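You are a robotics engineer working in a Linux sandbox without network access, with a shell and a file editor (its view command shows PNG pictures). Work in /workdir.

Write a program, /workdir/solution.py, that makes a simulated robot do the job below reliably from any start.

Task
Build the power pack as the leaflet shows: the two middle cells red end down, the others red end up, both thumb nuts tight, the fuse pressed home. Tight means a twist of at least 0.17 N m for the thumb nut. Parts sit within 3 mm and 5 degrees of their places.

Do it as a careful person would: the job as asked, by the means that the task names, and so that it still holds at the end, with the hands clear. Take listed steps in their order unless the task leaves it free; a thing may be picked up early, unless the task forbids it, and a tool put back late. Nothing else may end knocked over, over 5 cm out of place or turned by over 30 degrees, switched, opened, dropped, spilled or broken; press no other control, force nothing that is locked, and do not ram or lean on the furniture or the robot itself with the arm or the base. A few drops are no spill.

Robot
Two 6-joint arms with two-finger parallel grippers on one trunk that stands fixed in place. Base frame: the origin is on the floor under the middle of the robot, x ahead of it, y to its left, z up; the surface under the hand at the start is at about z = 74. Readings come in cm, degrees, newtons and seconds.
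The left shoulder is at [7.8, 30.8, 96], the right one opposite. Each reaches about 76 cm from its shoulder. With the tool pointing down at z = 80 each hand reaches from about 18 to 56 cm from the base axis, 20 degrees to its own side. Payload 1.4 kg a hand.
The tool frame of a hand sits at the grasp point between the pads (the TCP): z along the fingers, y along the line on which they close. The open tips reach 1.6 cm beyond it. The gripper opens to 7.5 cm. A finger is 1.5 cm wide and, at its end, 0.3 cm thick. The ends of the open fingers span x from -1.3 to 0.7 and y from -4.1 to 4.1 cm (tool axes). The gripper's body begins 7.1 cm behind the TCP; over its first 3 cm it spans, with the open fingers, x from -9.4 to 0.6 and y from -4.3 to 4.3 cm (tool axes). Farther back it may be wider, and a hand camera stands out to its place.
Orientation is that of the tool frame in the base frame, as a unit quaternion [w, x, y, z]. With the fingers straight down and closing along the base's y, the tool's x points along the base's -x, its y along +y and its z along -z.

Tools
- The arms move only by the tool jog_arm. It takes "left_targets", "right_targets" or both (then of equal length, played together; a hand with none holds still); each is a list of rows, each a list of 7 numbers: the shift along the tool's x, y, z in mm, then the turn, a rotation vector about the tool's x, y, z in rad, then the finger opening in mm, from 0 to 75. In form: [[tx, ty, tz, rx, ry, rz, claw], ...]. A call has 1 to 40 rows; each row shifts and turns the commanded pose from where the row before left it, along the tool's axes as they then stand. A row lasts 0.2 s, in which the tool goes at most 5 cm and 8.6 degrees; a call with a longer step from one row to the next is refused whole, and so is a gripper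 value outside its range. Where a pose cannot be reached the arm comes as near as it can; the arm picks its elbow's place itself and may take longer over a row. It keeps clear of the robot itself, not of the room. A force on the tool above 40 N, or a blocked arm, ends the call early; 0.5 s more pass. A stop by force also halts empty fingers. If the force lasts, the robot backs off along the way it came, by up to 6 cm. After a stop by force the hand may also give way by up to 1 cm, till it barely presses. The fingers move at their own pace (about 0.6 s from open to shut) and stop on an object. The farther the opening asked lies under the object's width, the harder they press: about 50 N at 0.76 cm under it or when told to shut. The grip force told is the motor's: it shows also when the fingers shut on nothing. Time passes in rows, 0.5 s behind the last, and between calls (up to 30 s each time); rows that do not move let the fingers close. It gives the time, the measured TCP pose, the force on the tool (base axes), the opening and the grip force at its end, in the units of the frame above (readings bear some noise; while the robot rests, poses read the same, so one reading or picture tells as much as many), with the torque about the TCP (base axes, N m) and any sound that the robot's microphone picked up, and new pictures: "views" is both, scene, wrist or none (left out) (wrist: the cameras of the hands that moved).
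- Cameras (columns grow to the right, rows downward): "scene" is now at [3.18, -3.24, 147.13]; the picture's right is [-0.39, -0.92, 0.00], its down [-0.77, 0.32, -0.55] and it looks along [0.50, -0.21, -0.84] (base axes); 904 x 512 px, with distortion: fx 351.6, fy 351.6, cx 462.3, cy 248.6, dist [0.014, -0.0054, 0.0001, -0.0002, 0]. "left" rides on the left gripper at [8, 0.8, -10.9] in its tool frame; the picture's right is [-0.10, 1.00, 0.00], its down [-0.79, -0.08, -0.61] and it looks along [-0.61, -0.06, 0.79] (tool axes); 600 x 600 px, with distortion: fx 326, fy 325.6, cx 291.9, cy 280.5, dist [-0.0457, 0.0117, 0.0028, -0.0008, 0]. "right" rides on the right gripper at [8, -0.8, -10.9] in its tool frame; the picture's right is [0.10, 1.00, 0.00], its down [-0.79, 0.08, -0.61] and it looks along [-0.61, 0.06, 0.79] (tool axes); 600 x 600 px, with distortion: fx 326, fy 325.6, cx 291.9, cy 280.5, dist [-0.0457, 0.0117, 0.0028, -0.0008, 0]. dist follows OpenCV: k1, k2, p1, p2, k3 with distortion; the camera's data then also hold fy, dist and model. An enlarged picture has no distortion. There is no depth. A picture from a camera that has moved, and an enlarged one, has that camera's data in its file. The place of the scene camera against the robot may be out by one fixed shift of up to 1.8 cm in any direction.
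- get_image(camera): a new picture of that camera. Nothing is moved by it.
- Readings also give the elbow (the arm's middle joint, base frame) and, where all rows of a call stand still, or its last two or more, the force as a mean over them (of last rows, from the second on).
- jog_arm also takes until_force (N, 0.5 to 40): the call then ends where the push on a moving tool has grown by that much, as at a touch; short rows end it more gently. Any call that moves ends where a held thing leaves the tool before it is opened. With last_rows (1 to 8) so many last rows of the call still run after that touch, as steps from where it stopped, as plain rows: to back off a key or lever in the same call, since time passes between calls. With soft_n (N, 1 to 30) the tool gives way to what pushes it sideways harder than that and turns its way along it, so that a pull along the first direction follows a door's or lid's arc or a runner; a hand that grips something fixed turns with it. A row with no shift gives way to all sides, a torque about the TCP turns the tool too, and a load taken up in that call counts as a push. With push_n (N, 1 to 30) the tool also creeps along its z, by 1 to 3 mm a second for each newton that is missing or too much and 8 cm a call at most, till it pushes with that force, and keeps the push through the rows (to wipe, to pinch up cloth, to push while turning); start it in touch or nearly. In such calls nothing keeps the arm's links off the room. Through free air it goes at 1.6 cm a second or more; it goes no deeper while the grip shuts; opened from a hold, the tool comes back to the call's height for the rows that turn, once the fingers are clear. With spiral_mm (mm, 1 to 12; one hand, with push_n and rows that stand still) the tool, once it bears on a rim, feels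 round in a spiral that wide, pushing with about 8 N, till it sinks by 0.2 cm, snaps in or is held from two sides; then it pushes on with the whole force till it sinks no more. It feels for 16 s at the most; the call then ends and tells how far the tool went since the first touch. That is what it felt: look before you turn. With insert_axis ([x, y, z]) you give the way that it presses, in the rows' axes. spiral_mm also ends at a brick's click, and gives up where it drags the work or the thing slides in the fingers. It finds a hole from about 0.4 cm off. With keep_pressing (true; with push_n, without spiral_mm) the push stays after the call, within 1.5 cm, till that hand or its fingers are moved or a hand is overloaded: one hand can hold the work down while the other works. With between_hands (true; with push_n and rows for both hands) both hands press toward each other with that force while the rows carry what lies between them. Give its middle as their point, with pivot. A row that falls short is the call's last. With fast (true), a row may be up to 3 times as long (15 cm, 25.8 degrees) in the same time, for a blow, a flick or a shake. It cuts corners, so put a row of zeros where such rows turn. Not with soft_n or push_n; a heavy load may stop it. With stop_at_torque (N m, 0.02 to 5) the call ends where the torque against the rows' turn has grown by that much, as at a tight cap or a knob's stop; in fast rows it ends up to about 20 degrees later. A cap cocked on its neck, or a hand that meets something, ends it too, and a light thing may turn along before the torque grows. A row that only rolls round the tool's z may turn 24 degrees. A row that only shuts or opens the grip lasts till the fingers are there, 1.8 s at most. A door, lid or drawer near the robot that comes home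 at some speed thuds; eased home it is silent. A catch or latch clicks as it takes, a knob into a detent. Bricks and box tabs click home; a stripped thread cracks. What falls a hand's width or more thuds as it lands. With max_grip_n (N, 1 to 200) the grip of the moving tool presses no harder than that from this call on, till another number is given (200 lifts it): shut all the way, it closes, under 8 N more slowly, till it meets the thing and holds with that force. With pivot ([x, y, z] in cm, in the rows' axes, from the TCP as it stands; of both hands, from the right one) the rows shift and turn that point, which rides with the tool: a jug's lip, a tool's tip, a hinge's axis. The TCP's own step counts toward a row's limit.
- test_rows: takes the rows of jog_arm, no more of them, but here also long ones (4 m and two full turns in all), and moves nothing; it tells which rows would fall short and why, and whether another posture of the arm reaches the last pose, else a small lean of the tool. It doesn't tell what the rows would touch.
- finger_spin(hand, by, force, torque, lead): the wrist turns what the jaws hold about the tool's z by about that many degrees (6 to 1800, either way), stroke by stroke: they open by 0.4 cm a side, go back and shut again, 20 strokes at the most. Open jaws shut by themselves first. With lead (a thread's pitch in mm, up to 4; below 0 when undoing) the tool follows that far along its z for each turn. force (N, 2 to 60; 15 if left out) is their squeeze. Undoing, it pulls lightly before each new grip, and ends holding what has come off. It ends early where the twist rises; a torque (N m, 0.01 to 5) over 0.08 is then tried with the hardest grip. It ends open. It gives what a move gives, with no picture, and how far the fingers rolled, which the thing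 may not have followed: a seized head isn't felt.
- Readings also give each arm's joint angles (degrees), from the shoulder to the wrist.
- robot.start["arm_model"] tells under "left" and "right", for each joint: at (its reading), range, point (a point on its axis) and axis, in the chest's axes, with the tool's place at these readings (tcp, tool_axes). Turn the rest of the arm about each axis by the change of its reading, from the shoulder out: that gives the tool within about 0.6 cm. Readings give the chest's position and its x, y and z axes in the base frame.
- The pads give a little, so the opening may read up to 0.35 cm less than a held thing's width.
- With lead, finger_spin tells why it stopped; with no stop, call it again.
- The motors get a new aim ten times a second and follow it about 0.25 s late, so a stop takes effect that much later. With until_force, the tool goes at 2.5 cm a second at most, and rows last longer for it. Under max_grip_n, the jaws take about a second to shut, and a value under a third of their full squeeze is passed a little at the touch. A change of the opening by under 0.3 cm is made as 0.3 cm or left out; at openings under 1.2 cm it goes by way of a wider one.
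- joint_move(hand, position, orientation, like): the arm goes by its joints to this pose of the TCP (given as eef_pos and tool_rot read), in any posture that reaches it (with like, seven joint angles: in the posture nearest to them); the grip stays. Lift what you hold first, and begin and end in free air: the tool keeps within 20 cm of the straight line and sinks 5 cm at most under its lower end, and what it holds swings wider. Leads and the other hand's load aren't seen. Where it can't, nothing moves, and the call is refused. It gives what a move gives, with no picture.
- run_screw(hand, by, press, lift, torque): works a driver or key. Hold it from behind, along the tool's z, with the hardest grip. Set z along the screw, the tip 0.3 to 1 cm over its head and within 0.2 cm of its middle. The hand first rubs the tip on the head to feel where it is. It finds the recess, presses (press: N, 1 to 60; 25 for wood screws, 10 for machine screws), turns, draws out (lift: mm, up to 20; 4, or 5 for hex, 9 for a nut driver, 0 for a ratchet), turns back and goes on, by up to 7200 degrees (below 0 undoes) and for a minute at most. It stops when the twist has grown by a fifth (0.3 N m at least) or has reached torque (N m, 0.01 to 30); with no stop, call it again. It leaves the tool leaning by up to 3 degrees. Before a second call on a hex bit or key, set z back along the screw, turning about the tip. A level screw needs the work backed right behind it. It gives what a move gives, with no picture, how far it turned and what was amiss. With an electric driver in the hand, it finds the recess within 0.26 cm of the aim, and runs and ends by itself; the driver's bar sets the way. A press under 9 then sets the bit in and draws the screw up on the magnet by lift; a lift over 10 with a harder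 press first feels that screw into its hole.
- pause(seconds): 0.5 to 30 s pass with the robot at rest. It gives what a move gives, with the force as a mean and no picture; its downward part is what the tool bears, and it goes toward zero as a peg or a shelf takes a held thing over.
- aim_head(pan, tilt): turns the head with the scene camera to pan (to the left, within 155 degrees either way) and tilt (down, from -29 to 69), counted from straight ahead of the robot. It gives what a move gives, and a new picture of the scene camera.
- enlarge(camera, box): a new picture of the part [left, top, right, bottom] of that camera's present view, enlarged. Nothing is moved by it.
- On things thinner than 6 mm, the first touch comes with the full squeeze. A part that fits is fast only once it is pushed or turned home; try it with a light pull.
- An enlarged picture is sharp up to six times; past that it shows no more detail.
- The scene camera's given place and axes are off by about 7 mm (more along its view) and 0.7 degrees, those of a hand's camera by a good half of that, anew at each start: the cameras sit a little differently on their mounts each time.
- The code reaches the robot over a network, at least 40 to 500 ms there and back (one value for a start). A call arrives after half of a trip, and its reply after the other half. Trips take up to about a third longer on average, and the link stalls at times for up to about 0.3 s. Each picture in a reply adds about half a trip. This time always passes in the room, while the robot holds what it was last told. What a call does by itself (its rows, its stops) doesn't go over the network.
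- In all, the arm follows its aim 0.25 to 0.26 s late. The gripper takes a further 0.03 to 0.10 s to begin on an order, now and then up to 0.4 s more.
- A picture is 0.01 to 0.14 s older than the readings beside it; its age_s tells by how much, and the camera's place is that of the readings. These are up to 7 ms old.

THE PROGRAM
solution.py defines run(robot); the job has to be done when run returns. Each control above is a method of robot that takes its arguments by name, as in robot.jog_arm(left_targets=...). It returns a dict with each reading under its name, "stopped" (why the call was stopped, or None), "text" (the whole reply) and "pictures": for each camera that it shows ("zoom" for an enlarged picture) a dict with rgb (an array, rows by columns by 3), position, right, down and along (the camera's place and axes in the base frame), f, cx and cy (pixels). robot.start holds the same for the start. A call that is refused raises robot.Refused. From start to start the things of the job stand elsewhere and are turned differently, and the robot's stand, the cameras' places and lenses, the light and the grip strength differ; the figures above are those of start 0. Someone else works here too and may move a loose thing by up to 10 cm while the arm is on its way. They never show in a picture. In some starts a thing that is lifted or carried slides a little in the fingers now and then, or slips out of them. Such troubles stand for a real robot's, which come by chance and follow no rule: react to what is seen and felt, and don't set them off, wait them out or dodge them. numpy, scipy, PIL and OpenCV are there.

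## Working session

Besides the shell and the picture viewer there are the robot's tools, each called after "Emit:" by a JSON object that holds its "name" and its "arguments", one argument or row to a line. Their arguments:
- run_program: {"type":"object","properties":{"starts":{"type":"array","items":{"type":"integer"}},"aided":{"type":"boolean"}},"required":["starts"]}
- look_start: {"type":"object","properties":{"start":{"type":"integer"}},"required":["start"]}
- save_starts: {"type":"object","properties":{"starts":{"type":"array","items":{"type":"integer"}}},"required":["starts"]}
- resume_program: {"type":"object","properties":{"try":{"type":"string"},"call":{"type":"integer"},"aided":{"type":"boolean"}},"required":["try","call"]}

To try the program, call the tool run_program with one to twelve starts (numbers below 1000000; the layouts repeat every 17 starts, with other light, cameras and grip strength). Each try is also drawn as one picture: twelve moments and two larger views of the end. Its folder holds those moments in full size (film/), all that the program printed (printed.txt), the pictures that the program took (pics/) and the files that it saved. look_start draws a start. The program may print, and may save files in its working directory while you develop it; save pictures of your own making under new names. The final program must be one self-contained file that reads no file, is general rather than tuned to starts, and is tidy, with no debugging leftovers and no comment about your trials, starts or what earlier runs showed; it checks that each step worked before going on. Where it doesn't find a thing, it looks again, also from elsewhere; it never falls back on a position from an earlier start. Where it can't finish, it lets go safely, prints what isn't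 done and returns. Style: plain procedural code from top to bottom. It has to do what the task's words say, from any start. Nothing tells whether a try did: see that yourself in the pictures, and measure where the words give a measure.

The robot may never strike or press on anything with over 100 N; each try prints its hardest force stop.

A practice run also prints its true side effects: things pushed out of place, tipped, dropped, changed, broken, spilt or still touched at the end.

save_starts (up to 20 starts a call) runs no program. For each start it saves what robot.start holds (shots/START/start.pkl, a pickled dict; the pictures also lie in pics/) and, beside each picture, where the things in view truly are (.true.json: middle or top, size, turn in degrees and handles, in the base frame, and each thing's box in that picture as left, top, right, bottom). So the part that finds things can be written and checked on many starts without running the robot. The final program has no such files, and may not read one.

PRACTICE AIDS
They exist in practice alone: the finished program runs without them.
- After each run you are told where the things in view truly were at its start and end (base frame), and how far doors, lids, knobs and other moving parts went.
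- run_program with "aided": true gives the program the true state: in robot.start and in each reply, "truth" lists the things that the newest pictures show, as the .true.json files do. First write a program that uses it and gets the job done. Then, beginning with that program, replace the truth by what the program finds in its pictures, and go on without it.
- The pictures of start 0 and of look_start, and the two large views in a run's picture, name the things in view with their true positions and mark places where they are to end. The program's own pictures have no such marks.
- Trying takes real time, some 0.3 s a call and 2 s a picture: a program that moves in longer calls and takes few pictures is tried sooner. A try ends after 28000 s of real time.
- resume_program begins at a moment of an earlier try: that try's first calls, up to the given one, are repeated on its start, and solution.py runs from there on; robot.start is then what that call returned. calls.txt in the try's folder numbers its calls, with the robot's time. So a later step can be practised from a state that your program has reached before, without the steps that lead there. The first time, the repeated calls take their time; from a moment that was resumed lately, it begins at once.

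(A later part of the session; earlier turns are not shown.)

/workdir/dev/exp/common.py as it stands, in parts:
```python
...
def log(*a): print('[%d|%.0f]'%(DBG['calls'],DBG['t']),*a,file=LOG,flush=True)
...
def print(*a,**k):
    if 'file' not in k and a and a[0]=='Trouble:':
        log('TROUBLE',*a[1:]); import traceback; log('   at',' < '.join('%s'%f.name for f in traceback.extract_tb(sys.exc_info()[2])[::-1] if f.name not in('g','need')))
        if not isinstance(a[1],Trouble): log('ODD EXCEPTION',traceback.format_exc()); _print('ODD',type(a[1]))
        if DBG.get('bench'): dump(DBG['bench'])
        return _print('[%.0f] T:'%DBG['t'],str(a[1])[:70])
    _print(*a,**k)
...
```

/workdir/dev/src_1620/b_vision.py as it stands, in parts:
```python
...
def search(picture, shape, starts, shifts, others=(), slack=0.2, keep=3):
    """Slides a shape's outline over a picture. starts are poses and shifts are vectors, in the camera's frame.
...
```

```bash
cd /workdir/dev; python3 show.py 057_start2019 77 78 84 'd*_594.jpg' 'd*_595.jpg' 'd*_600.jpg'; W=200 ./lg.sh 057_start2019 582 600; cat src/e_arm.py
```

```text
['d077_329.jpg', 'd078_331.jpg', 'd084_344.jpg', 'd172_595.jpg', 'd173_595.jpg', 'd174_600.jpg']
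[582|1097] grasp right nut lean 0 miss [0.09 0.08 0.12 0.04 0.07 0.49] w 2.14 q [-13. 29. 125. 27. 0. -12.]
[584|1099] hold nut score [0.99, 1.0] change [-0. 0.01 0. 0.12 -0.08 -0.06] vs grip [0.09 0.01 0.13 0.12 -0. -0.06] w 2.14
[586|1104] hold nut score [0.88, 0.93] change [0.02 -0.01 -0.03 0.23 0.77 0. ] vs grip [0.12 0. 0.09 0.35 0.77 -0.06] w 2.14
[586|1104] pack score [0.77] change [0.03 0.05 0.02 -0.04 0. 0.09]
[589|1109] hold nut score [0.86, 0.89] change [0. -0. 0. -0. -0. 0.] vs grip [0.12 0. 0.09 0.35 0.77 -0.06] w 2.14
[589|1109] pack score [0.73] change [-0.03 -0.08 0.01 -0.02 0.07 0.1 ]
[589|1109] trim [0.3 -0.07] 0.31
[591|1112] hold nut score [0.87, 0.91] change [-0. 0. 0. 0. -0. 0.] vs grip [0.12 0. 0.09 0.35 0.77 -0.06] w 2.14
[591|1112] pack score [0.73] change [0.01 0.03 -0. 0.08 0.01 -0.06]
[591|1112] trim [-0.03 -0.13] 0.31
[593|1115] hold nut score [0.87, 0.9] change [-0. -0. 0. 0. 0. 0.] vs grip [0.12 0. 0.09 0.35 0.77 -0.06] w 2.14
[593|1115] pack score [0.73] change [-0.04 -0.03 0.01 -0.07 0.03 0.01]
[593|1115] trim [-0.03 -0.08] 0.31
[595|1119] hold nut score [0.87, 0.89] change [0. -0. 0. -0. -0. 0.] vs grip [0.12 0. 0.09 0.35 0.77 -0.06] w 2.14
[595|1119] pack score [0.73] change [0.01 0. 0.01 -0.01 -0.04 -0.01]
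[595|1119] trim [-0.02 -0.07] 0.33
[596|1121] ENTER thumb nut 1 [0 0] True [0.15 -0.16 0. -0.17 -0.7 0.36] [-7.7, -4.0, -3.1]
[597|1123] SINK True [0.07 -0.08 0.04 -0.15 -0.36 0.25] [2.1, 2.6, 0.9]
[600|1127] pack score [0.74] change [-0.03 -0.01 -0.03 -0.04 0.03 0.14]
[600|1127] SEAT nut [-0.02 -0.19 0.29] tilt 0.7 [0.74, 0.74]
[600|1127] == g thumb nut 1
[600|1127] > tighten thumb nut 1
[600|1127] > renew_aim right


# ----------------------------------------------------------------------------- driving the arms
# The joints lag behind their aim by a band of friction. Every move leads each joint by that band,
# and ends by taking the lead away, so that the arm does not creep on.

BAND = np.array([0.35, 0.72, 0.72, 0.62, 0.68, 0.62])
LAG = np.array([0.05, 0.1, 0.08, 0.17, 0.17, 0.17])
STIFFNESS = np.array([1.4, 1.4, 1.4, 0.175, 0.175, 0.12])
ROW_TIME = 0.2


class Trouble(Exception):
    """A step did not go as planned."""


def need(fact, trouble):
    if not fact:
        raise Trouble(trouble)


def make_arm(robot, hand):
    """An arm's state: its true joint angles q, its aim in the readings' terms, how far it sags, and what it holds."""
    read, lens = inverse(hand, read_pose(robot.start, hand)), robot.start["pictures"][hand]
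    mount = inv(read_pose(robot.start, hand)) @ camera_frame(lens)
    return dict(robot=robot, hand=hand, q=read, aim=read, offset=OFFSET[hand], band=BAND.copy(), sag=np.zeros(6),
                lens=lens, mount=mount, given_mount=mount, claw=7.5, claw_told=7.5, width=robot.start[hand + "_grip_width"], held=None)


def tool(arm):
    return forward(arm["hand"], arm["q"])


def take_reply(arm, reply):
    read = inverse(arm["hand"], read_pose(reply, arm["hand"]))
    if read is None:
        read = np.array(reply[arm["hand"] + "_joint angles"])[[0, 1, 3, 4, 5, 6]] - (0, 0, 0, 0, 90, 0)
        read[[0, 4, 5]] *= -SIDE[arm["hand"]]
    arm.update(q=read + arm["offset"], width=reply[arm["hand"] + "_grip_width"], reply=reply)
    arm["snap_heard"] = arm.get("snap_heard") or "snap" in reply["text"]


def send(arm, aims, **options):
    """Sends a series of joint aims as rows, after one for the fingers if they are to move. Gives why the arm stopped early, or None."""
    hand, rows, ends, last = arm["hand"], [], [], arm["aim"]
    stride = 3 if options.get("fast") else 1
    for aim in [last] * (arm["claw"] != arm["claw_told"]) + list(aims):
        d = difference(forward(hand, last), forward(hand, aim))
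        n = int(max(np.linalg.norm(d[:3]) / 4.8, np.degrees(np.linalg.norm(d[3:])) / 8.3) / stride) + 1
        for k in range(n):
            d = difference(*(forward(hand, last + (aim - last) * j / n) for j in (k, k + 1)))
            rows.append([*(10 * d[:3]).tolist(), *d[3:].tolist(), 10 * float(arm["claw"])])
        ends += between(last, aim, n)
        last = aim
    for first in range(0, len(rows), 40):
        arm.update(aim=ends[first:first + 40][-1], claw_told=arm["claw"])
        reply = arm["robot"].jog_arm(**{hand + "_targets": rows[first:first + 40]}, views="none", **options)
        take_reply(arm, reply)
        stopped = reply["stopped"] or ("it fell short" if "out of reach" in reply["text"] else None)
        if stopped:
            take_reply(arm, arm["robot"].pause(seconds=0.8))
            arm["aim"] = arm["q"] - arm["offset"] - arm["sag"]
            return stopped
    return None


def drive(arm, path, wait=2, free=True, press=0.0, **options):
    """Follows joint angles, one set to a row, bearing straight down with press newtons.

    In free air, the miss at the end is learnt from."""
    path = np.r_[[arm["q"]], path]
    load = -press * np.degrees(jacobian(arm["hand"], path[-1])[2]) / 100 / STIFFNESS
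    speed = np.gradient(np.r_[path, path[-1:]], axis=0)[:-1] / ROW_TIME
    speed[[0, -1]] = 0
    way, run, aims = np.zeros(6), np.zeros(6), []
    for k, q in enumerate(path):
        step = path[min(k + 1, len(path) - 1)] - path[max(k - 1, 0)]
        turned = (abs(step) > 0.04) & (np.sign(step) != way)
        way = np.where(turned, np.sign(step), way)
        run = np.where(turned, 0, run) + abs(q - path[max(k - 1, 0)])
        band = arm["band"] + (0, 0.95 * max(np.sin(np.radians(q[1])), 0), 0, 0, 0, 0)
        aims.append(q + way * band + LAG * speed[k])
    stopped = send(arm, np.array(aims + aims[-1:] * wait + [path[-1]]) + load - arm["offset"] - arm["sag"], **options)
    if free and not stopped:
        lost = arm["q"] - path[-1]
        arm["aim"] = arm["aim"] + np.where(abs(lost) > 4, lost, 0)
        miss = np.where(run > 0.7, arm["q"] - path[-1], 0).clip(-0.8, 0.8)
        arm["sag"] = np.clip(arm["sag"] + 0.6 * miss, -3, 3)
        arm["band"] = np.clip(arm["band"] - 0.1 * way * miss, 0.6 * BAND, 1.6 * BAND)
    need(not has_lost(arm) and "left the tool" not in str(stopped), "something has slipped out of the %s hand" % arm["hand"])
    return stopped


def has_lost(arm):
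    """Whether the fingers have shut further than what they were holding would let them."""
    return arm["held"] and arm["width"] < max(arm["grip"]["width"] - 0.7, 0.35)


def renew_aim(arm):
    """Makes the place where an arm stands its aim. Rows only tell changes, so the aim as reckoned here may drift."""
    hand, reply = arm["hand"], arm["reply"]
    with contextlib.suppress(arm["robot"].Refused):
        arm["reply"] = arm["robot"].joint_move(hand=hand, position=list(reply[hand + "_eef_pos"]),
                                               orientation=list(reply[hand + "_tool_rot"]), like=list(reply[hand + "_joint angles"]))
        arm.update(aim=arm["q"] - arm["offset"], sag=np.zeros(6))
        take_reply(arm, arm["reply"])


def between(a, b, n=None):
    """Joint angles on the way from a to b, without a."""
    n = n or int(abs(b - a).max() / 3) + 1
    return [a + (b - a) * k / n for k in range(1, n + 1)]


def straight(hand, A, B):
    """Joint angles along a straight line between two tool poses, or None where it leaves the arm's reach."""
    d = difference(A, B)
    n = int(max(np.linalg.norm(d[:3]), np.degrees(np.linalg.norm(d[3:])) / 3)) + 1
    path = [inverse(hand, nudge(A, d * k / n)) for k in range(1, n + 1)]
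    return None if any(q is None for q in path) else path


def paced(arm, path, speed):
    """One set of joint angles to a row along a path, easing in and out of speed (cm/s)."""
    path = np.r_[[arm["q"]], path]
    poses = [forward(arm["hand"], q) for q in path]
    steps = np.array([difference(A, B) for A, B in zip(poses, poses[1:])])
    rows = np.max([np.linalg.norm(steps[:, :3], axis=1) / (speed * ROW_TIME),
                   np.degrees(np.linalg.norm(steps[:, 3:], axis=1)) / min(7.2, 0.7 * speed),
                   abs(np.diff(path, axis=0)).max(1) / 9], axis=0)
    done = np.r_[0, np.cumsum(rows + 1e-6)]
    n = int(done[-1] + 2.6)
    pace = np.minimum(1, np.minimum(np.arange(n) + 1.2, np.arange(n)[::-1] + 0.7) / 2.2)
    return np.array([np.interp(np.cumsum(pace) / pace.sum() * done[-1], done, joint) for joint in path.T]).T


def set_fingers(arm, opening):
    arm["claw"] = float(np.clip(opening, 0, 7.5))
    send(arm, [arm["aim"]])


def steering(arm, goal):
    """The changes of the turret, shoulder, wrist and roll that take the held part to the place and heading of goal.

    Also gives the part's shift for a degree of each joint."""
    T, J, used = tool(arm) @ arm["hold"], jacobian(arm["hand"], arm["q"]), [0, 1, 3, 5]
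    shift = J[:3] + np.cross(np.radians(J[3:].T), T[:3, 3] - tool(arm)[:3, 3]).T
    miss = np.r_[goal[:3, 3] - T[:3, 3], np.degrees(rotvec(goal[:3, :3] @ T[:3, :3].T))[2]]
    change = np.zeros(6)
    change[used] = np.linalg.solve(np.r_[shift, J[5:]][:, used], miss)
    return change, shift


def trim(arm, goal, span, within):
    """Sets the joints so that lowering the shoulder alone takes the held part, out to span, to the pose goal.

    Joints stick when they are moved by a little, so those that are off back away and come in afresh.
    Tells whether any had to."""
    change, shift = steering(arm, goal)
    sideways = np.linalg.norm(shift - np.outer(shift[:, 1], shift[2] / shift[2, 1]), axis=0)
    off = abs(change) * (sideways + (0, 0, 0, 0, 0, np.radians(span))) > within
    if off.any():
        there = arm["q"] + off * change
        away = there + off * (0.9, 0, 0, np.copysign(1.7, shift[2, 3]), 0, 1.4)
        drive(arm, between(arm["q"], away, 2) + [away] + between(away, there, 4))
    return off.any()


def dip(arm, goal, depth):
    """Lowers the shoulder alone, until the held part is by depth below the pose goal."""
    change, shift = steering(arm, goal)
    drive(arm, between(arm["q"], arm["q"] + (0, change[1] - depth / shift[2, 1], 0, 0, 0, 0), 4), free=False)


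def hover(arm, T, height):
    """Goes to where the shoulder alone lowers the tool by height to T. The turret has play, so it comes from one side."""
    q = inverse(arm["hand"], T)
    need(q is not None, "a place is out of the %s arm's reach" % arm["hand"])
    q[1] += height / jacobian(arm["hand"], q)[2, 1]
    away = q + (0.9, -1.2, 0, 0, 0, 0)
    drive(arm, [*paced(arm, between(arm["q"], away), 6), *between(away, q, 4)])


# ----------------------------------------------------------------------------- room for the hands

def body_of(solids):
    """Solids gathered for distance tests."""
    points, planes = [], []
    for s in solids:
        edges = s["edges"][:, :3]
        points.append(move_points(s["frame"], edges[::1 + len(edges) // 110]))
        planes.append(s["planes"] * (1, 1, 1, -1) @ inv(s["frame"]))
    sizes = np.array([len(p) for p in planes])
    return dict(points=np.concatenate(points), planes=np.concatenate(planes), starts=np.cumsum(sizes) - sizes)


def outside(body, points):
    """How far the nearest of the points lies outside a body; a little less than that by its corners."""
    if not len(points):
        return np.inf
    heights = body["planes"][:, :3] @ points.T + body["planes"][:, 3:]
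    return float(np.maximum.reduceat(heights, body["starts"]).min())


@functools.lru_cache(200)
def hand_solids(opening):
    return fingers(opening) + PALM + WRIST


@functools.lru_cache(200)
def hand_body(opening):
    return body_of(hand_solids(opening))


def moved(body, T):
    points = move_points(T, body["points"])
    return dict(body, points=points, planes=body["planes"] @ inv(T), low=points.min(0), high=points.max(0))


def gap(body, obstacles, enough=3.0):
    """The room between a body and other bodies, counted no further than enough."""
    for other in obstacles:
        if enough > 0 and (other["low"] < body["high"] + enough).all() and (other["high"] > body["low"] - enough).all():
            for a, b in ((body, other), (other, body)):
                near = ((b["points"] > a["low"] - enough) & (b["points"] < a["high"] + enough)).all(1)
                enough = min(enough, outside(a, b["points"][near]))
    return enough
```

View /workdir/dev/a.png

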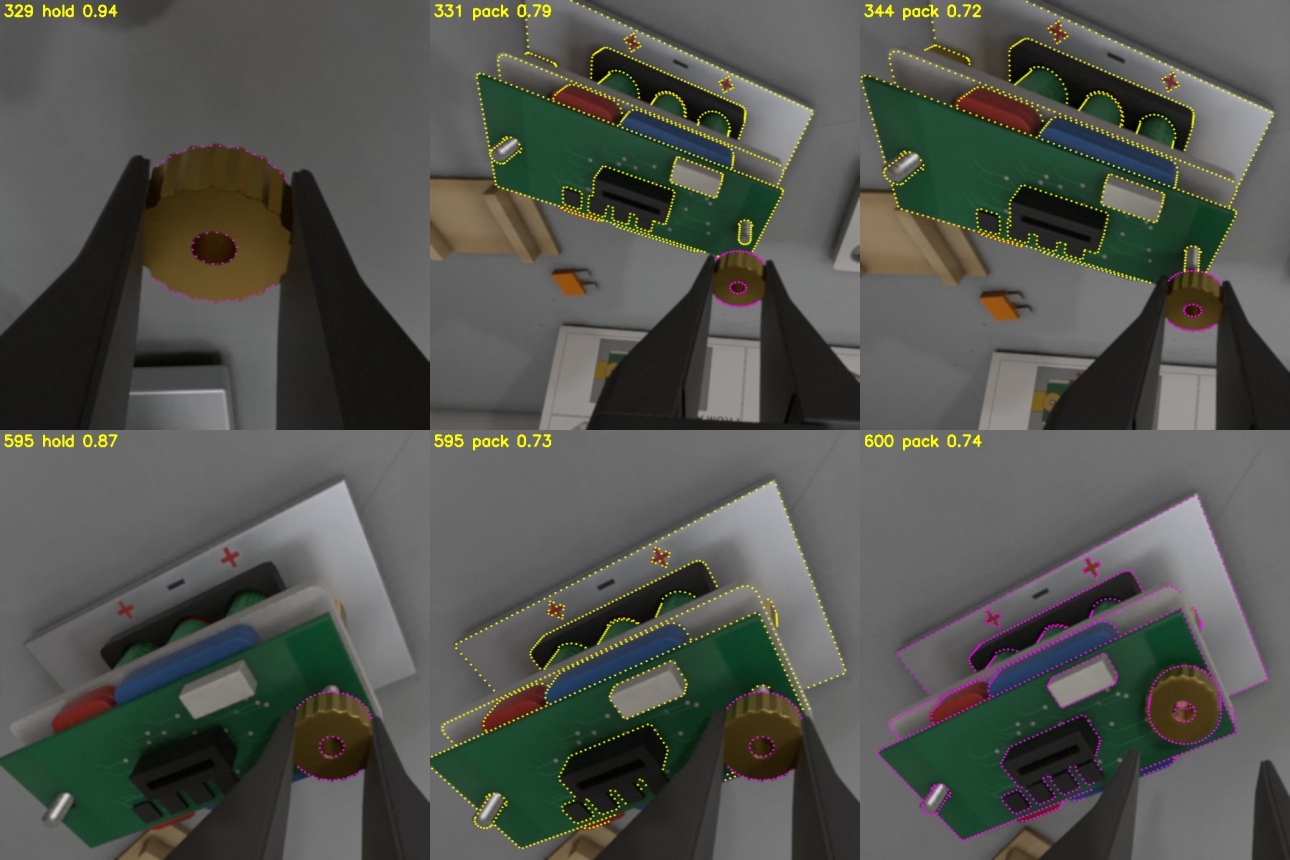

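```bash
cd /workdir/runs; python3 - <<'E'
import re,glob
for f in sorted(glob.glob('05[0-7]*/log.txt')):
    out=[];lean=None;cur=[]
    for l in open(f):
        m=re.search(r'grasp (\w+) nut lean (\S+)',l)
        if m:
            if cur: out.append((lean,cur)); cur=[]
            lean=m.group(1)[0]+m.group(2)
        m=re.search(r'ENTER thumb nut (\d) \[([^]]*)\] (\w+) \[([^]]*)\]',l)
        if m:
            v=[float(x) for x in m.group(4).split()]
            cur.append((m.group(3)[0],v[0],v[1],v[2]))
        m=re.search(r'SEAT nut \[([^]]*)\]',l)
        if m: cur.append(('S',*[float(x) for x in m.group(1).split()]))
    if cur: out.append((lean,cur))
    for lean,c in out:
        F=[x for x in c if x[0]=='F']
        print(f[:13].ljust(14),lean.ljust(5),len(F),'h %.2f'%(sum(x[3] for x in F)/len(F)) if F else '      ',[x[1:] for x in c if x[0]=='T'],[x[1:] for x in c if x[0]=='S'])
E
```

```text
050_start11/l  r0    0        [(0.09, -0.15, 0.07)] [(-0.01, -0.11, 0.12)]
052_start11/l  l0    0        [(0.08, -0.04, 0.07)] [(-0.0, 0.01, -0.08)]
053_start12/l  l20   0        [(0.07, -0.05, 0.28)] [(0.16, -0.17, -0.74)]
054_start28/l  r10   2 h 0.73 [(0.13, -0.03, 0.03)] [(0.13, -0.01, 0.09)]
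054_start28/l  r0    0        [(0.02, -0.08, 0.01)] [(0.04, 0.01, -0.01)]
054_start29/l  l0    0        [(-0.0, 0.0, 0.06)] [(-0.06, -0.01, 0.14)]
054_start29/l  r0    0        [(0.03, -0.02, -0.02)] [(0.02, 0.01, 0.01)]
054_start30/l  r10   0        [(0.03, -0.03, -0.0)] [(0.03, -0.02, 0.07)]
054_start30/l  r0    0        [(0.05, -0.06, 0.04)] [(-0.02, -0.03, 0.12)]
054_start33/l  r0    0        [(0.21, -0.11, 0.05)] [(0.08, -0.09, 0.22)]
054_start33/l  r0    0        [(0.14, 0.03, -0.07)] [(0.08, 0.03, 0.05)]
055_start100/  l0    0        [(0.2, 0.03, 0.07)] [(0.05, 0.03, 0.06)]
055_start100/  l0    0        [(0.0, 0.1, -0.02)] [(0.09, 0.02, 0.06)]
055_start102/  r10   0        [(0.06, -0.11, 0.04)] [(0.01, -0.04, -0.0)]
055_start102/  r0    0        [(0.02, -0.16, 0.02)] [(0.02, 0.01, 0.07)]
055_start103/  r0    0        [(-0.16, -0.01, 0.02)] [(-0.06, -0.06, 0.04)]
055_start103/  r0    0        [(-0.1, -0.03, 0.12)] [(-0.01, -0.13, -0.15)]
055_start104/  r0    0        [(0.06, -0.03, 0.08)] [(-0.01, -0.01, 0.09)]
055_start104/  r0    0        [(0.09, -0.08, 0.0)] [(0.07, -0.04, 0.08)]
055_start105/  r0    0        [(-0.08, -0.08, -0.06)] [(-0.07, 0.02, 0.04)]
055_start105/  r-10  0        [(-0.06, -0.02, 0.03)] [(0.02, 0.0, 0.08)]
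055_start106/  r0    0        [(-0.07, 0.04, 0.05)] [(-0.06, -0.02, 0.11)]
055_start106/  r10   0        [(0.06, 0.04, 0.13)] [(0.04, 0.05, -0.02)]
056_start107/  r10   0        [] [(-0.02, 0.07, 0.14)]
056_start107/  r10   0        [(-0.1, -0.11, 0.01)] [(-0.02, -0.08, 0.09)]
056_start108/  r0    0        [(0.13, 0.05, 0.05)] [(-0.01, -0.07, -0.08)]
056_start109/  r0    0        [(-0.01, -0.13, -0.0)] [(-0.06, 0.01, -0.09)]
056_start109/  r0    0        [] [(-0.01, -0.13, 0.14)]
056_start110/  r10   0        [] [(-0.04, 0.03, 0.13)]
056_start110/  r10   0        [(0.06, -0.11, 0.01)] [(0.04, -0.07, 0.07)]
057_start2011  r0    0        [(0.01, -0.08, -0.03)] [(0.01, 0.0, 0.02)]
057_start2011  r0    0        [(-0.06, -0.0, 0.01)] [(-0.02, 0.07, -0.05)]
057_start2012  l10   3 h 0.78 [(-0.17, -0.1, 0.12)] [(-0.05, -0.05, 0.1)]
057_start2012  r0    0        [(0.01, -0.09, 0.01)] [(0.04, -0.03, 0.03)]
057_start2013  l10   0        [(-0.04, -0.04, 0.05)] [(-0.06, 0.01, 0.11)]
057_start2014  r10   8 h 0.72 [(0.14, -0.13, 0.05)] [(0.08, -0.11, 0.06)]
057_start2014  r0    0        [(0.09, -0.13, -0.0)] [(0.04, -0.01, -0.02)]
057_start2015  r10   0        [(0.1, -0.11, 0.01)] [(0.01, -0.11, 0.06)]
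057_start2015  r0    0        [(0.08, -0.15, 0.0)] [(0.04, -0.02, -0.04)]
057_start2016  r10   0        [(-0.01, -0.03, 0.2)] [(-0.05, -0.04, -0.02)]
057_start2016  r10   0        [(0.02, -0.04, 0.09)] [(-0.01, -0.05, 0.1)]
057_start2017  r10   1 h 0.71 [(0.08, -0.11, 0.04)] [(0.12, -0.05, 0.09)]
057_start2017  r0    0        [(0.08, -0.08, -0.03)] [(0.04, -0.03, 0.02)]
057_start2018  l0    0        [(0.04, -0.11, -0.01)] [(-0.01, -0.07, -0.1)]
057_start2018  r0    0        [(0.19, -0.03, -0.07)] [(0.05, -0.01, 0.04)]
057_start2019  r10   28 h 0.77 [] []
057_start2019  r0    0        [(0.15, -0.16, 0.0)] [(-0.02, -0.19, 0.29)]
057_start2019  r0    0        [(0.06, -0.12, -0.06)] [(0.03, -0.05, 0.03)]
057_start2020  l0    0        [(0.03, -0.02, 0.13)] [(0.12, -0.05, 0.11)]
057_start2020  r0    0        [(0.1, -0.14, -0.07)] [(0.06, -0.0, -0.0)]
057_start2021  l10   0        [(0.18, -0.0, 0.07)] [(0.07, 0.08, 0.05)]
057_start2021  l0    2 h 0.58 [(0.06, 0.13, -0.02)] [(-0.02, 0.12, 0.01)]
057_start2022  r0    0        [(0.11, -0.0, 0.05)] [(0.07, -0.06, 0.17)]
057_start2022  r0    0        [(0.12, -0.01, -0.07)] [(0.08, -0.03, 0.06)]
```

```bash
cd /workdir/dev; cat src/h_plan.py
```

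```text
# ----------------------------------------------------------------------------- grips

def grips(R, floor, width, leans, flips=(0,), final=False):
    """Ways to hold a part. R has z toward the hand and y along the closing; the fingertips end at the point floor.

    Each grip gives the tool's pose in the part's frame."""
    ways = []
    for flip, lean in itertools.product(flips, leans):
        hand = pointing(flip, lean)
        lowest = min((hand @ (x, 0, TIP))[2] for x in FINGER[0][1:3])
        tool_pose = pose(R, floor) @ pose(hand, (-(hand @ (0, 0, TIP - 0.3))[0], 0, -lowest))
        ways.append(dict(tool=tool_pose, up=R[:, 2], width=width, lean=lean, final=final and -15 < lean < 35,
                         cost=(abs(lean - 4) / 25) ** 2, doubt=0.0))
    return ways


LEANS = (0, 10, 20, 30, 40, -10, -20, -30)
UPRIGHT, ACROSS, OVERTURNED = np.eye(3), rz(90), rx(180)
GRIPS = {
    "base": [dict(g, up=-g["tool"][:3, 2]) for x, y in POSTS
             for g in grips(UPRIGHT, (x, y, 3.3), 1.12, (10, 20, 30, 40), range(30, 390, 60))],
    "cell": grips(UPRIGHT, (0, 0, 4.7), 1.84, LEANS, final=True) + grips(OVERTURNED, (0, 0, 1.8), 1.84, LEANS, final=True)
            + [g for z in (1.4, 5.1, 3.25) for g in grips(ry(90), (-0.8, 0, z), 1.84, (0, 20, 40, -20), (0, 180))]
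            + grips(ry(90) @ ACROSS, (-0.5, 0, 3.25), 6.5, (10, 25, 40), (0, 180)),
    "frame": grips(UPRIGHT, (0, 0, 0), 5.94, LEANS, final=True)
             + [g for x in (-3.5, 3.5) for g in grips(OVERTURNED, (x, 0, 0.8), 5.94, LEANS)],
    "wide cap": grips(UPRIGHT, (0, 0, 0.15), 5.9, LEANS, final=True) + grips(ACROSS, (0, 0, 0.15), 5.2, LEANS)
                + grips(OVERTURNED @ ACROSS, (0, 0, 1.05), 5.2, LEANS) + grips(OVERTURNED, (0, 0, 1.05), 5.9, LEANS),
    "narrow cap": grips(UPRIGHT, (0, 0, 0.15), 5.9, LEANS, final=True) + grips(ACROSS, (0, 0, 0.15), 2.5, LEANS)
                  + grips(OVERTURNED @ ACROSS, (0, 0, 1.05), 2.5, LEANS) + grips(OVERTURNED, (0, 0, 1.05), 5.9, LEANS),
    "board": grips(UPRIGHT, (0, 0, 1.85), 1.17, LEANS, (0, 180), True)
             + grips(ACROSS, (0, 0, 1.8), 3.38, LEANS, (0, 180), True) + grips(OVERTURNED, (0, 0, 1.95), 4.97, LEANS, (0, 180)),
    "nut": grips(UPRIGHT, (0, 0, 0.25), 2.38, LEANS, final=True) + grips(OVERTURNED, (0, 0, 1.27), 2.38, LEANS)
           + [dict(g, cost=g["cost"] + 2) for g in grips(rx(55) @ ACROSS, (0, 0.5, 0.55), 2.38, (0, 15, -15), (0, 180))],
    "fuse": grips(rx(-90) @ ACROSS, (0, -0.45, 2.0), 2.88, LEANS, (0, 180))
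            + grips(UPRIGHT, (0, 0, 2.0), 0.9, (0, 10, 20), final=True),
}
for ways in GRIPS.values():
    for number, way in enumerate(ways):
        way["name"] = number
PLAY = 1.4


def likenesses(kind, T, step=15):
    """The poses at which a part is the same as at T."""
    return [T @ pose(rz(turn)) for turn in range(0, 360, KINDS[kind]["period"] or step)]


# ----------------------------------------------------------------------------- planning

ROBOT_BODY = moved(body_of(ROBOT_PLATE), np.eye(4))


@functools.lru_cache(None)
def kind_body(kind):
    return body_of([s for s in KINDS[kind]["shape"] if np.ptp(s["corners"][:, 2]) > 0.05])


def body_at(kind, T):
    return moved(kind_body(kind), T)


def other_arm(bench, arm):
    return bench["arms"][arm is bench["arms"][0]]


def without(things, skip):
    return [thing for thing in things if not any(thing is other for other in skip)]


def standing(bench, but=()):
    """The known things that are in no hand, but these."""
    return without(bench["things"], list(but) + [arm["held"] for arm in bench["arms"]])


def obstacles(bench, but=()):
    return [body_at(thing["kind"], thing["pose"]) for thing in standing(bench, but)] + [ROBOT_BODY]


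def hand_at(T, opening):
    return moved(hand_body(round(min(opening, 7.5), 1)), T)


def arm_bodies(arm, T):
    """The hand at pose T and what it holds."""
    bodies = [hand_at(T, max(arm["width"], arm["claw"]))]
    return bodies + ([body_at(arm["held"]["kind"], T @ arm["hold"])] if arm["held"] else [])


def strain(margin):
    """The cost of coming within so many degrees of a joint's limit."""
    return 4 / (min(margin, 25) + 2)


def stance(hand, kind, T, grip, around, play=PLAY, rise=3.5, near=None):
    """The best pose for a hand on a part at T with a grip, its fingers open by play; or None.

    Gives its cost, the part's pose that fits the grip, and the tool's pose. Near a pose already chosen, less room will do.
    A part that lies on top of something may be taken less deep."""
    options, least_margin, least_space = [], *((3, 0.15) if near is None else (0, 0.02))
    bottom = move_points(T, kind_body(kind)["points"])[:, 2].min()
    for A, shy in itertools.product(likenesses(kind, T), (0, 0.35)[:1 + (bottom > TABLE + 0.5 and play == PLAY)]):
        up = A[:3, :3] @ grip["up"]
        A = lifted(A, shy, up)
        if up[2] > 0.68 and room(hand, A @ grip["tool"]) > least_margin:
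            margin = min(room(hand, lifted(A @ grip["tool"], height, up)) for height in (0, rise))
            change = 0 if near is None else np.linalg.norm(difference(near, A @ grip["tool"])[3:])
            cost = grip["cost"] + grip["doubt"] + strain(margin) + change + 3 * shy
            options += [(cost, A, up)] if margin > least_margin and change < 0.7 else []
    best, floor = None, min(TABLE, bottom) - 0.15
    for cost, A, up in sorted(options, key=lambda option: option[0]):
        if best and cost >= best["cost"]:
            break
        body = hand_at(A @ grip["tool"], grip["width"] + play)
        space = gap(body, around, 1.2) if body["low"][2] > floor else 0
        if space > least_space and gap(moved(body, pose(p=rise * up)), around, 1.0) > least_space:
            cost += 0.25 / space
            if not best or cost < best["cost"]:
                best = dict(cost=cost, hand=hand, grip=grip, part=A, tool=A @ grip["tool"], up=up)
    return best


@functools.lru_cache(None)
def meetings(kind, giver, give, take):
    """The easiest poses at which a part can pass from one hand's grip to the other's. The grips are told by name."""
    give, take, taker = GRIPS[kind][give], GRIPS[kind][take], OTHER[giver]
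    holding, options = hand_at(give["tool"], give["width"] + 0.8), []
    turns = [turn for turn in likenesses(kind, np.eye(4), 30)
             if all(gap(hand_at(pose(p=back * turn[:3, :3] @ take["up"]) @ turn @ take["tool"], take["width"] + PLAY),
                        [holding], 1) > 0.45 for back in (0, 1.5, 3))]
    for x, swing, dip, roll in itertools.product((34, 39), (-30, -10, 10, 30), (-10, 5, 20, 40), range(0, 360, 30)):
        A = pose(rz(swing + 90 * SIDE[taker]) @ ry(90 + dip) @ rz(roll), (x, 0, TABLE + 16))
        margin = room(giver, A)
        for turn in turns if margin > 8 else ():
            T = A @ inv(give["tool"])
            options.append((min(margin, room(taker, T @ turn @ take["tool"])), T, turn))
    return sorted((option for option in options if option[0] > 8), key=lambda option: -option[0])[:12]


def meeting(kind, giver, give, take, around):
    """Where two hands can pass a part from the grip give to the grip take, or None."""
    for _, T, turn in meetings(kind, giver, give["name"], take["name"]):
        for lift in (-3, 0, 3, 6, 9):
            P = pose(p=lift * UP) @ T
            back = pose(p=3 * (P @ turn)[:3, :3] @ take["up"])
            poses = [(giver, P @ give["tool"])] + [(OTHER[giver], A @ P @ turn @ take["tool"]) for A in (np.eye(4), back)]
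            margin = min(room(hand, A) for hand, A in poses)
            if margin > 7 and all(body["low"][2] > TABLE + 3 and gap(body, around) > 2.5
                                  for body in (hand_at(A, 5) for _, A in poses)):
                return dict(part=P, turn=turn, take=take, cost=3 * strain(margin))
    return None


def onward(job, hand, grip):
    """How a part gets to its seat from a grip of a hand: by this hand, or passed to the other. None if neither."""
    key = (hand, grip["name"])
    if key not in job["ways"]:
        way = next((s for s in job["seatings"] if s["hand"] == hand and s["grip"] is grip), None)
        takers = [s for s in job["seatings"] if s["hand"] != hand and s["grip"]["up"] @ grip["up"] < 0.5]
        for seating in takers if not way else ():
            if not way or 3.3 + seating["cost"] < way["cost"]:
                place = meeting(job["kind"], hand, grip, seating["grip"], job["around"])
                if place and (not way or 3 + seating["cost"] + place["cost"] < way["cost"]):
                    way = dict(cost=3 + seating["cost"] + place["cost"], meeting=place)
        job["ways"][key] = way
    return job["ways"][key]


def make_job(bench, kind, goal, rise, gone=()):
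    """What is to be planned for a part that belongs at goal, once some things are gone: all ways to hold it there, the best first."""
    around = obstacles(bench, gone)
    seatings = [stance(hand, kind, goal, grip, around, 0.6, rise) for hand in SIDE for grip in GRIPS[kind] if grip["final"]]
    return dict(kind=kind, around=around, ways={}, seatings=sorted(filter(None, seatings), key=lambda s: s["cost"]))


def best_pick(kind, T, around, job=None, hands=SIDE):
    """The best way to pick up a part at T, with what follows for the job counted in; or None."""
    picks = filter(None, (stance(hand, kind, T, grip, around) for hand in hands for grip in GRIPS[kind]))
    best = None
    for pick in sorted(picks, key=lambda p: p["cost"]):
        if best and pick["cost"] >= best["total"]:
            break
        way = job and onward(job, pick["hand"], pick["grip"])
        pick.update(total=pick["cost"] + (way["cost"] if way else 8 if job else 0), leads_on=bool(way))
        best = min(best or pick, pick, key=lambda p: p["total"])
    return best


def distance_from(mask):
    return cv2.distanceTransform(1 - mask, cv2.DIST_L2, 5) / MAP_SCALE


def free_ground(bench, part):
    """A map of how far each place on the table is from anything but this part, in cm."""
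    taken = 1 - bench["bare"]
    for thing in standing(bench, [part]):
        footprint(corners_of(shape_of(thing), thing["pose"]), taken)
    taken[:, :int((20 - MAP_CORNER[0]) * MAP_SCALE)] = 1
    return distance_from(taken)


def on_map(chart, points):
    index = ((np.asarray(points)[..., :2] - MAP_CORNER) * MAP_SCALE).round().astype(int).clip(0, np.subtract(MAP_SIZE, 1))
    return chart[index[..., 1], index[..., 0]]


# The room that a part is given on the table, from other things and from the ground that is reserved for the base.
ROOMY, SCANT, ANYWHERE = (1.8, 3.8), (1.2, 0.7), (0.7, -np.inf)


def resting_place(bench, part, hand, grip, job, margins):
    """Where a hand can put a part down: near by, with room around it, and so that the job can go on from there."""
    kind, around = part["kind"], obstacles(bench, [part])
    free = np.minimum(free_ground(bench, part) - margins[0], distance_from(bench["reserved"]) - margins[1])
    ways = [way["pose"][:3, :3] @ rz(turn) for way in KINDS[kind]["ways"] for turn in (0, 180)] + [UPRIGHT, OVERTURNED]
    flat = max(ways, key=lambda R: (R @ grip["up"])[2].round(2))
    points = kind_body(kind)["points"] @ flat.T
    offset = np.r_[-(points.min(0) + points.max(0))[:2] / 2, TABLE - points[:, 2].min()]
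    places = np.array(list(itertools.product(np.arange(24, 62), np.arange(-50, 42), [0])))
    places = places[on_map(free, places) > np.ptp(points, axis=0)[:2].min() / 2]
    reaches = {side: np.hypot(places[:, 0] - 6, places[:, 1] - 30 * SIDE[side]) for side in SIDE}
    costs = (np.hypot(*(places - part["pose"][:3, 3])[:, :2].T) / 40 + np.maximum(reaches[hand] - 44, 0) / 4
             + np.maximum(reaches[OTHER[hand]] - 44, 0) / (8 if job and not onward(job, hand, grip) else 60)
             + 4 / np.clip(on_map(free, places) + 1.8, 0.1, 8))
    best, tried = None, []
    for k in np.argsort(costs):
        if len(tried) == 10 or (best and best["leads_on"] and len(tried) > 1):
            break
        if any(np.linalg.norm(places[k] - p) < 5 for p in tried):
            continue
        yaws = [yaw for yaw in range(0, 360 if KINDS[kind]["period"] or flat[2, 2] ** 2 < 0.9 else 1, 15)
                if on_map(free, (points[::5] + offset) @ rz(yaw).T + places[k]).min() > 0]
        tried += [places[k]] * bool(yaws)
        puts = [stance(hand, kind, pose(rz(yaw), places[k]) @ pose(flat, offset), grip, around) for yaw in yaws]
        for put in sorted(filter(None, puts), key=lambda s: s["cost"])[::1 if job else 99]:
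            again = best_pick(kind, put["part"], around, job)
            if again:
                put.update(total=costs[k] + put["cost"] + again["total"], leads_on=again["leads_on"] or not job)
                best = min(best or put, put, key=lambda s: s["total"])
    return best


def best_rest(bench, part, hand, grip, job, choices=(ROOMY, SCANT, ANYWHERE)):
    """A resting place with as much room as can be had, but above all one from which the job can go on; or None."""
    best = None
    for rank, margins in enumerate(choices):
        put = None if best and (best["leads_on"] or margins is ANYWHERE) else resting_place(bench, part, hand, grip, job, margins)
        if put and (not best or put["leads_on"]):
            best = dict(put, total=put["total"] + 2 * rank)
    return best


def tips_on(R, point):
    """The tool's pose with the shut fingertips on a point."""
    return pose(R, point) @ pose(p=(-0.1, 0, -TIP))


def plan_drag(bench, part, limit):
    """A shift over the table after which a part can be picked up at a cost under limit, and a hand's pose on top of it.

    As a last resort, it is a push from behind that may topple the part."""
    kind, T, around, free = part["kind"], part["pose"], obstacles(bench, [part]), free_ground(bench, part)
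    body, options = body_at(kind, T), []
    for shift in (length * level(T)[:3, :3] @ rz(turn)[:, 0] for length in (3, 5, 8, 12) for turn in range(0, 360, 30)):
        if on_map(free, body["points"] + shift).min() > 0.6 and all(
                gap(moved(body, pose(p=share * shift)), around, 1) > min(gap(body, around, 1), 0.6) - 0.1 for share in (0.15, 0.4, 0.7)):
            pick = best_pick(kind, pose(p=shift) @ T, around)
            cost = pick["total"] if pick else 50 + np.ptp(body["points"] @ unit(shift))
            options += [(cost + np.linalg.norm(shift) / 10, shift)] if cost < limit else []
    plumb = np.linspace(np.r_[middle_of(part)[:2], body["high"][2]], middle_of(part), 12)
    top = next((point for point in plumb if outside(body, point[None]) < 0.05), plumb[-1])
    for cost, shift in sorted(options, key=lambda option: option[0])[:4]:
        touches, behind = [], (cost > 50) * unit(shift) * (np.ptp(body["points"] @ unit(shift)) / 2 + 0.9)
        for hand, yaw, lean, sway in itertools.product(SIDE, range(0, 360, 30), (15, 35, -5), (0, -15, 15)):
            A = tips_on(rz(yaw) @ rx(sway) @ pointing(0, lean), top - behind)
            poses = [pose(p=place + height * UP) @ A for place in (0, shift) for height in (0, 2.5)]
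            margin = min(room(hand, P) for P in poses)
            space = min(gap(hand_at(P, 0), around, 2) for P in poses) if margin > 4 else 0
            touches += [(strain(margin) + 1 / space + (abs(lean - 15) + abs(sway)) / 50, hand, A)] if space > 0.3 else []
        if touches:
            return (*min(touches, key=lambda touch: touch[0])[1:], shift)
    return None


def raised(hand, q, height):
    """Joint angles near q with the tool at no less than this height, drawn in as far as the reach asks."""
    T = forward(hand, q)
    inward = unit(np.array([6 - T[0, 3], 30 * SIDE[hand] - T[1, 3], 0]))
    for pull in range(0, 16, 2):
        A = pose(p=max(height - T[2, 3], 0) * UP + pull * inward) @ T
        if room(hand, A) > 1:
            return inverse(hand, A)
    return q + (0, -max(height - T[2, 3], 0), 0, 0, 0, 0)


def backed(hand, q, distance):
    """Joint angles with the tool drawn back along its fingers, by this distance or as far as it reaches."""
    poses = [forward(hand, q) @ pose(p=-back * UP) for back in np.linspace(distance, 0, 4)]
    return next((inverse(hand, T) for T in poses if room(hand, T) > 1), q)


def detours(hand, start, goal):
    """The corners, in joint angles, of ways from start to goal: over the top, by the parking place, and round about."""
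    for back, home in ((0, ()), (0, (park_pose(hand),)), (8, ())):
        a, b = (backed(hand, q, back) for q in (start, goal))
        for height in (0, 16, 24) if home else (0, 8, 12, 16, 20, 25, 30):
            yield start, a, raised(hand, a, TABLE + height), *home, raised(hand, b, TABLE + height), b, goal
    for swerve in np.random.default_rng(0).normal(0, 22, (150, 6)):
        by = np.clip((a + b) / 2 + swerve, LOW + 9, HIGH - 9)
        if forward(hand, by)[2, 3] > TABLE + 16 and forward(hand, by)[0, 3] > 18:
            yield start, a, by, b, goal


def route(bench, arm, goal):
    """Joint angles along a way to the joint angles goal that keeps the hand and its load off everything."""
    hand, other = arm["hand"], other_arm(bench, arm)
    around = obstacles(bench) + arm_bodies(other, tool(other))

    def clearance(T):
        return min(min(gap(body, around), body["low"][2] - TABLE) for body in arm_bodies(arm, T))

    ends = [(T[:3, 3], clearance(T)) for T in (tool(arm), forward(hand, goal))]
    best = (-np.inf, None)
    for tried, corners in enumerate(map(np.array, detours(hand, arm["q"], goal))):
        for _ in range(2):
            cut = np.stack([0.8 * corners[:-1] + 0.2 * corners[1:], 0.2 * corners[:-1] + 0.8 * corners[1:]], 1)
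            corners = np.r_[corners[:1], cut.reshape(-1, 6), corners[-1:]]
        path = [q for a, b in zip(corners, corners[1:]) if abs(a - b).max() > 1e-6 for q in between(a, b)] or [goal]
        spare = 0.0
        for q in path:
            T = forward(hand, q)
            needed = min(2.4, *(room_there - 0.2 + 0.25 * np.linalg.norm(T[:3, 3] - place) for place, room_there in ends))
            spare = min(spare, clearance(T) - needed)
            if spare < best[0]:
                break
        best = max(best, (spare, path), key=lambda option: option[0])
        if best[0] >= (0 if tried < 16 else -0.7):
            break
    need(best[0] > -1.6, "there is no free way for the %s hand" % hand)
    return best[1]
```

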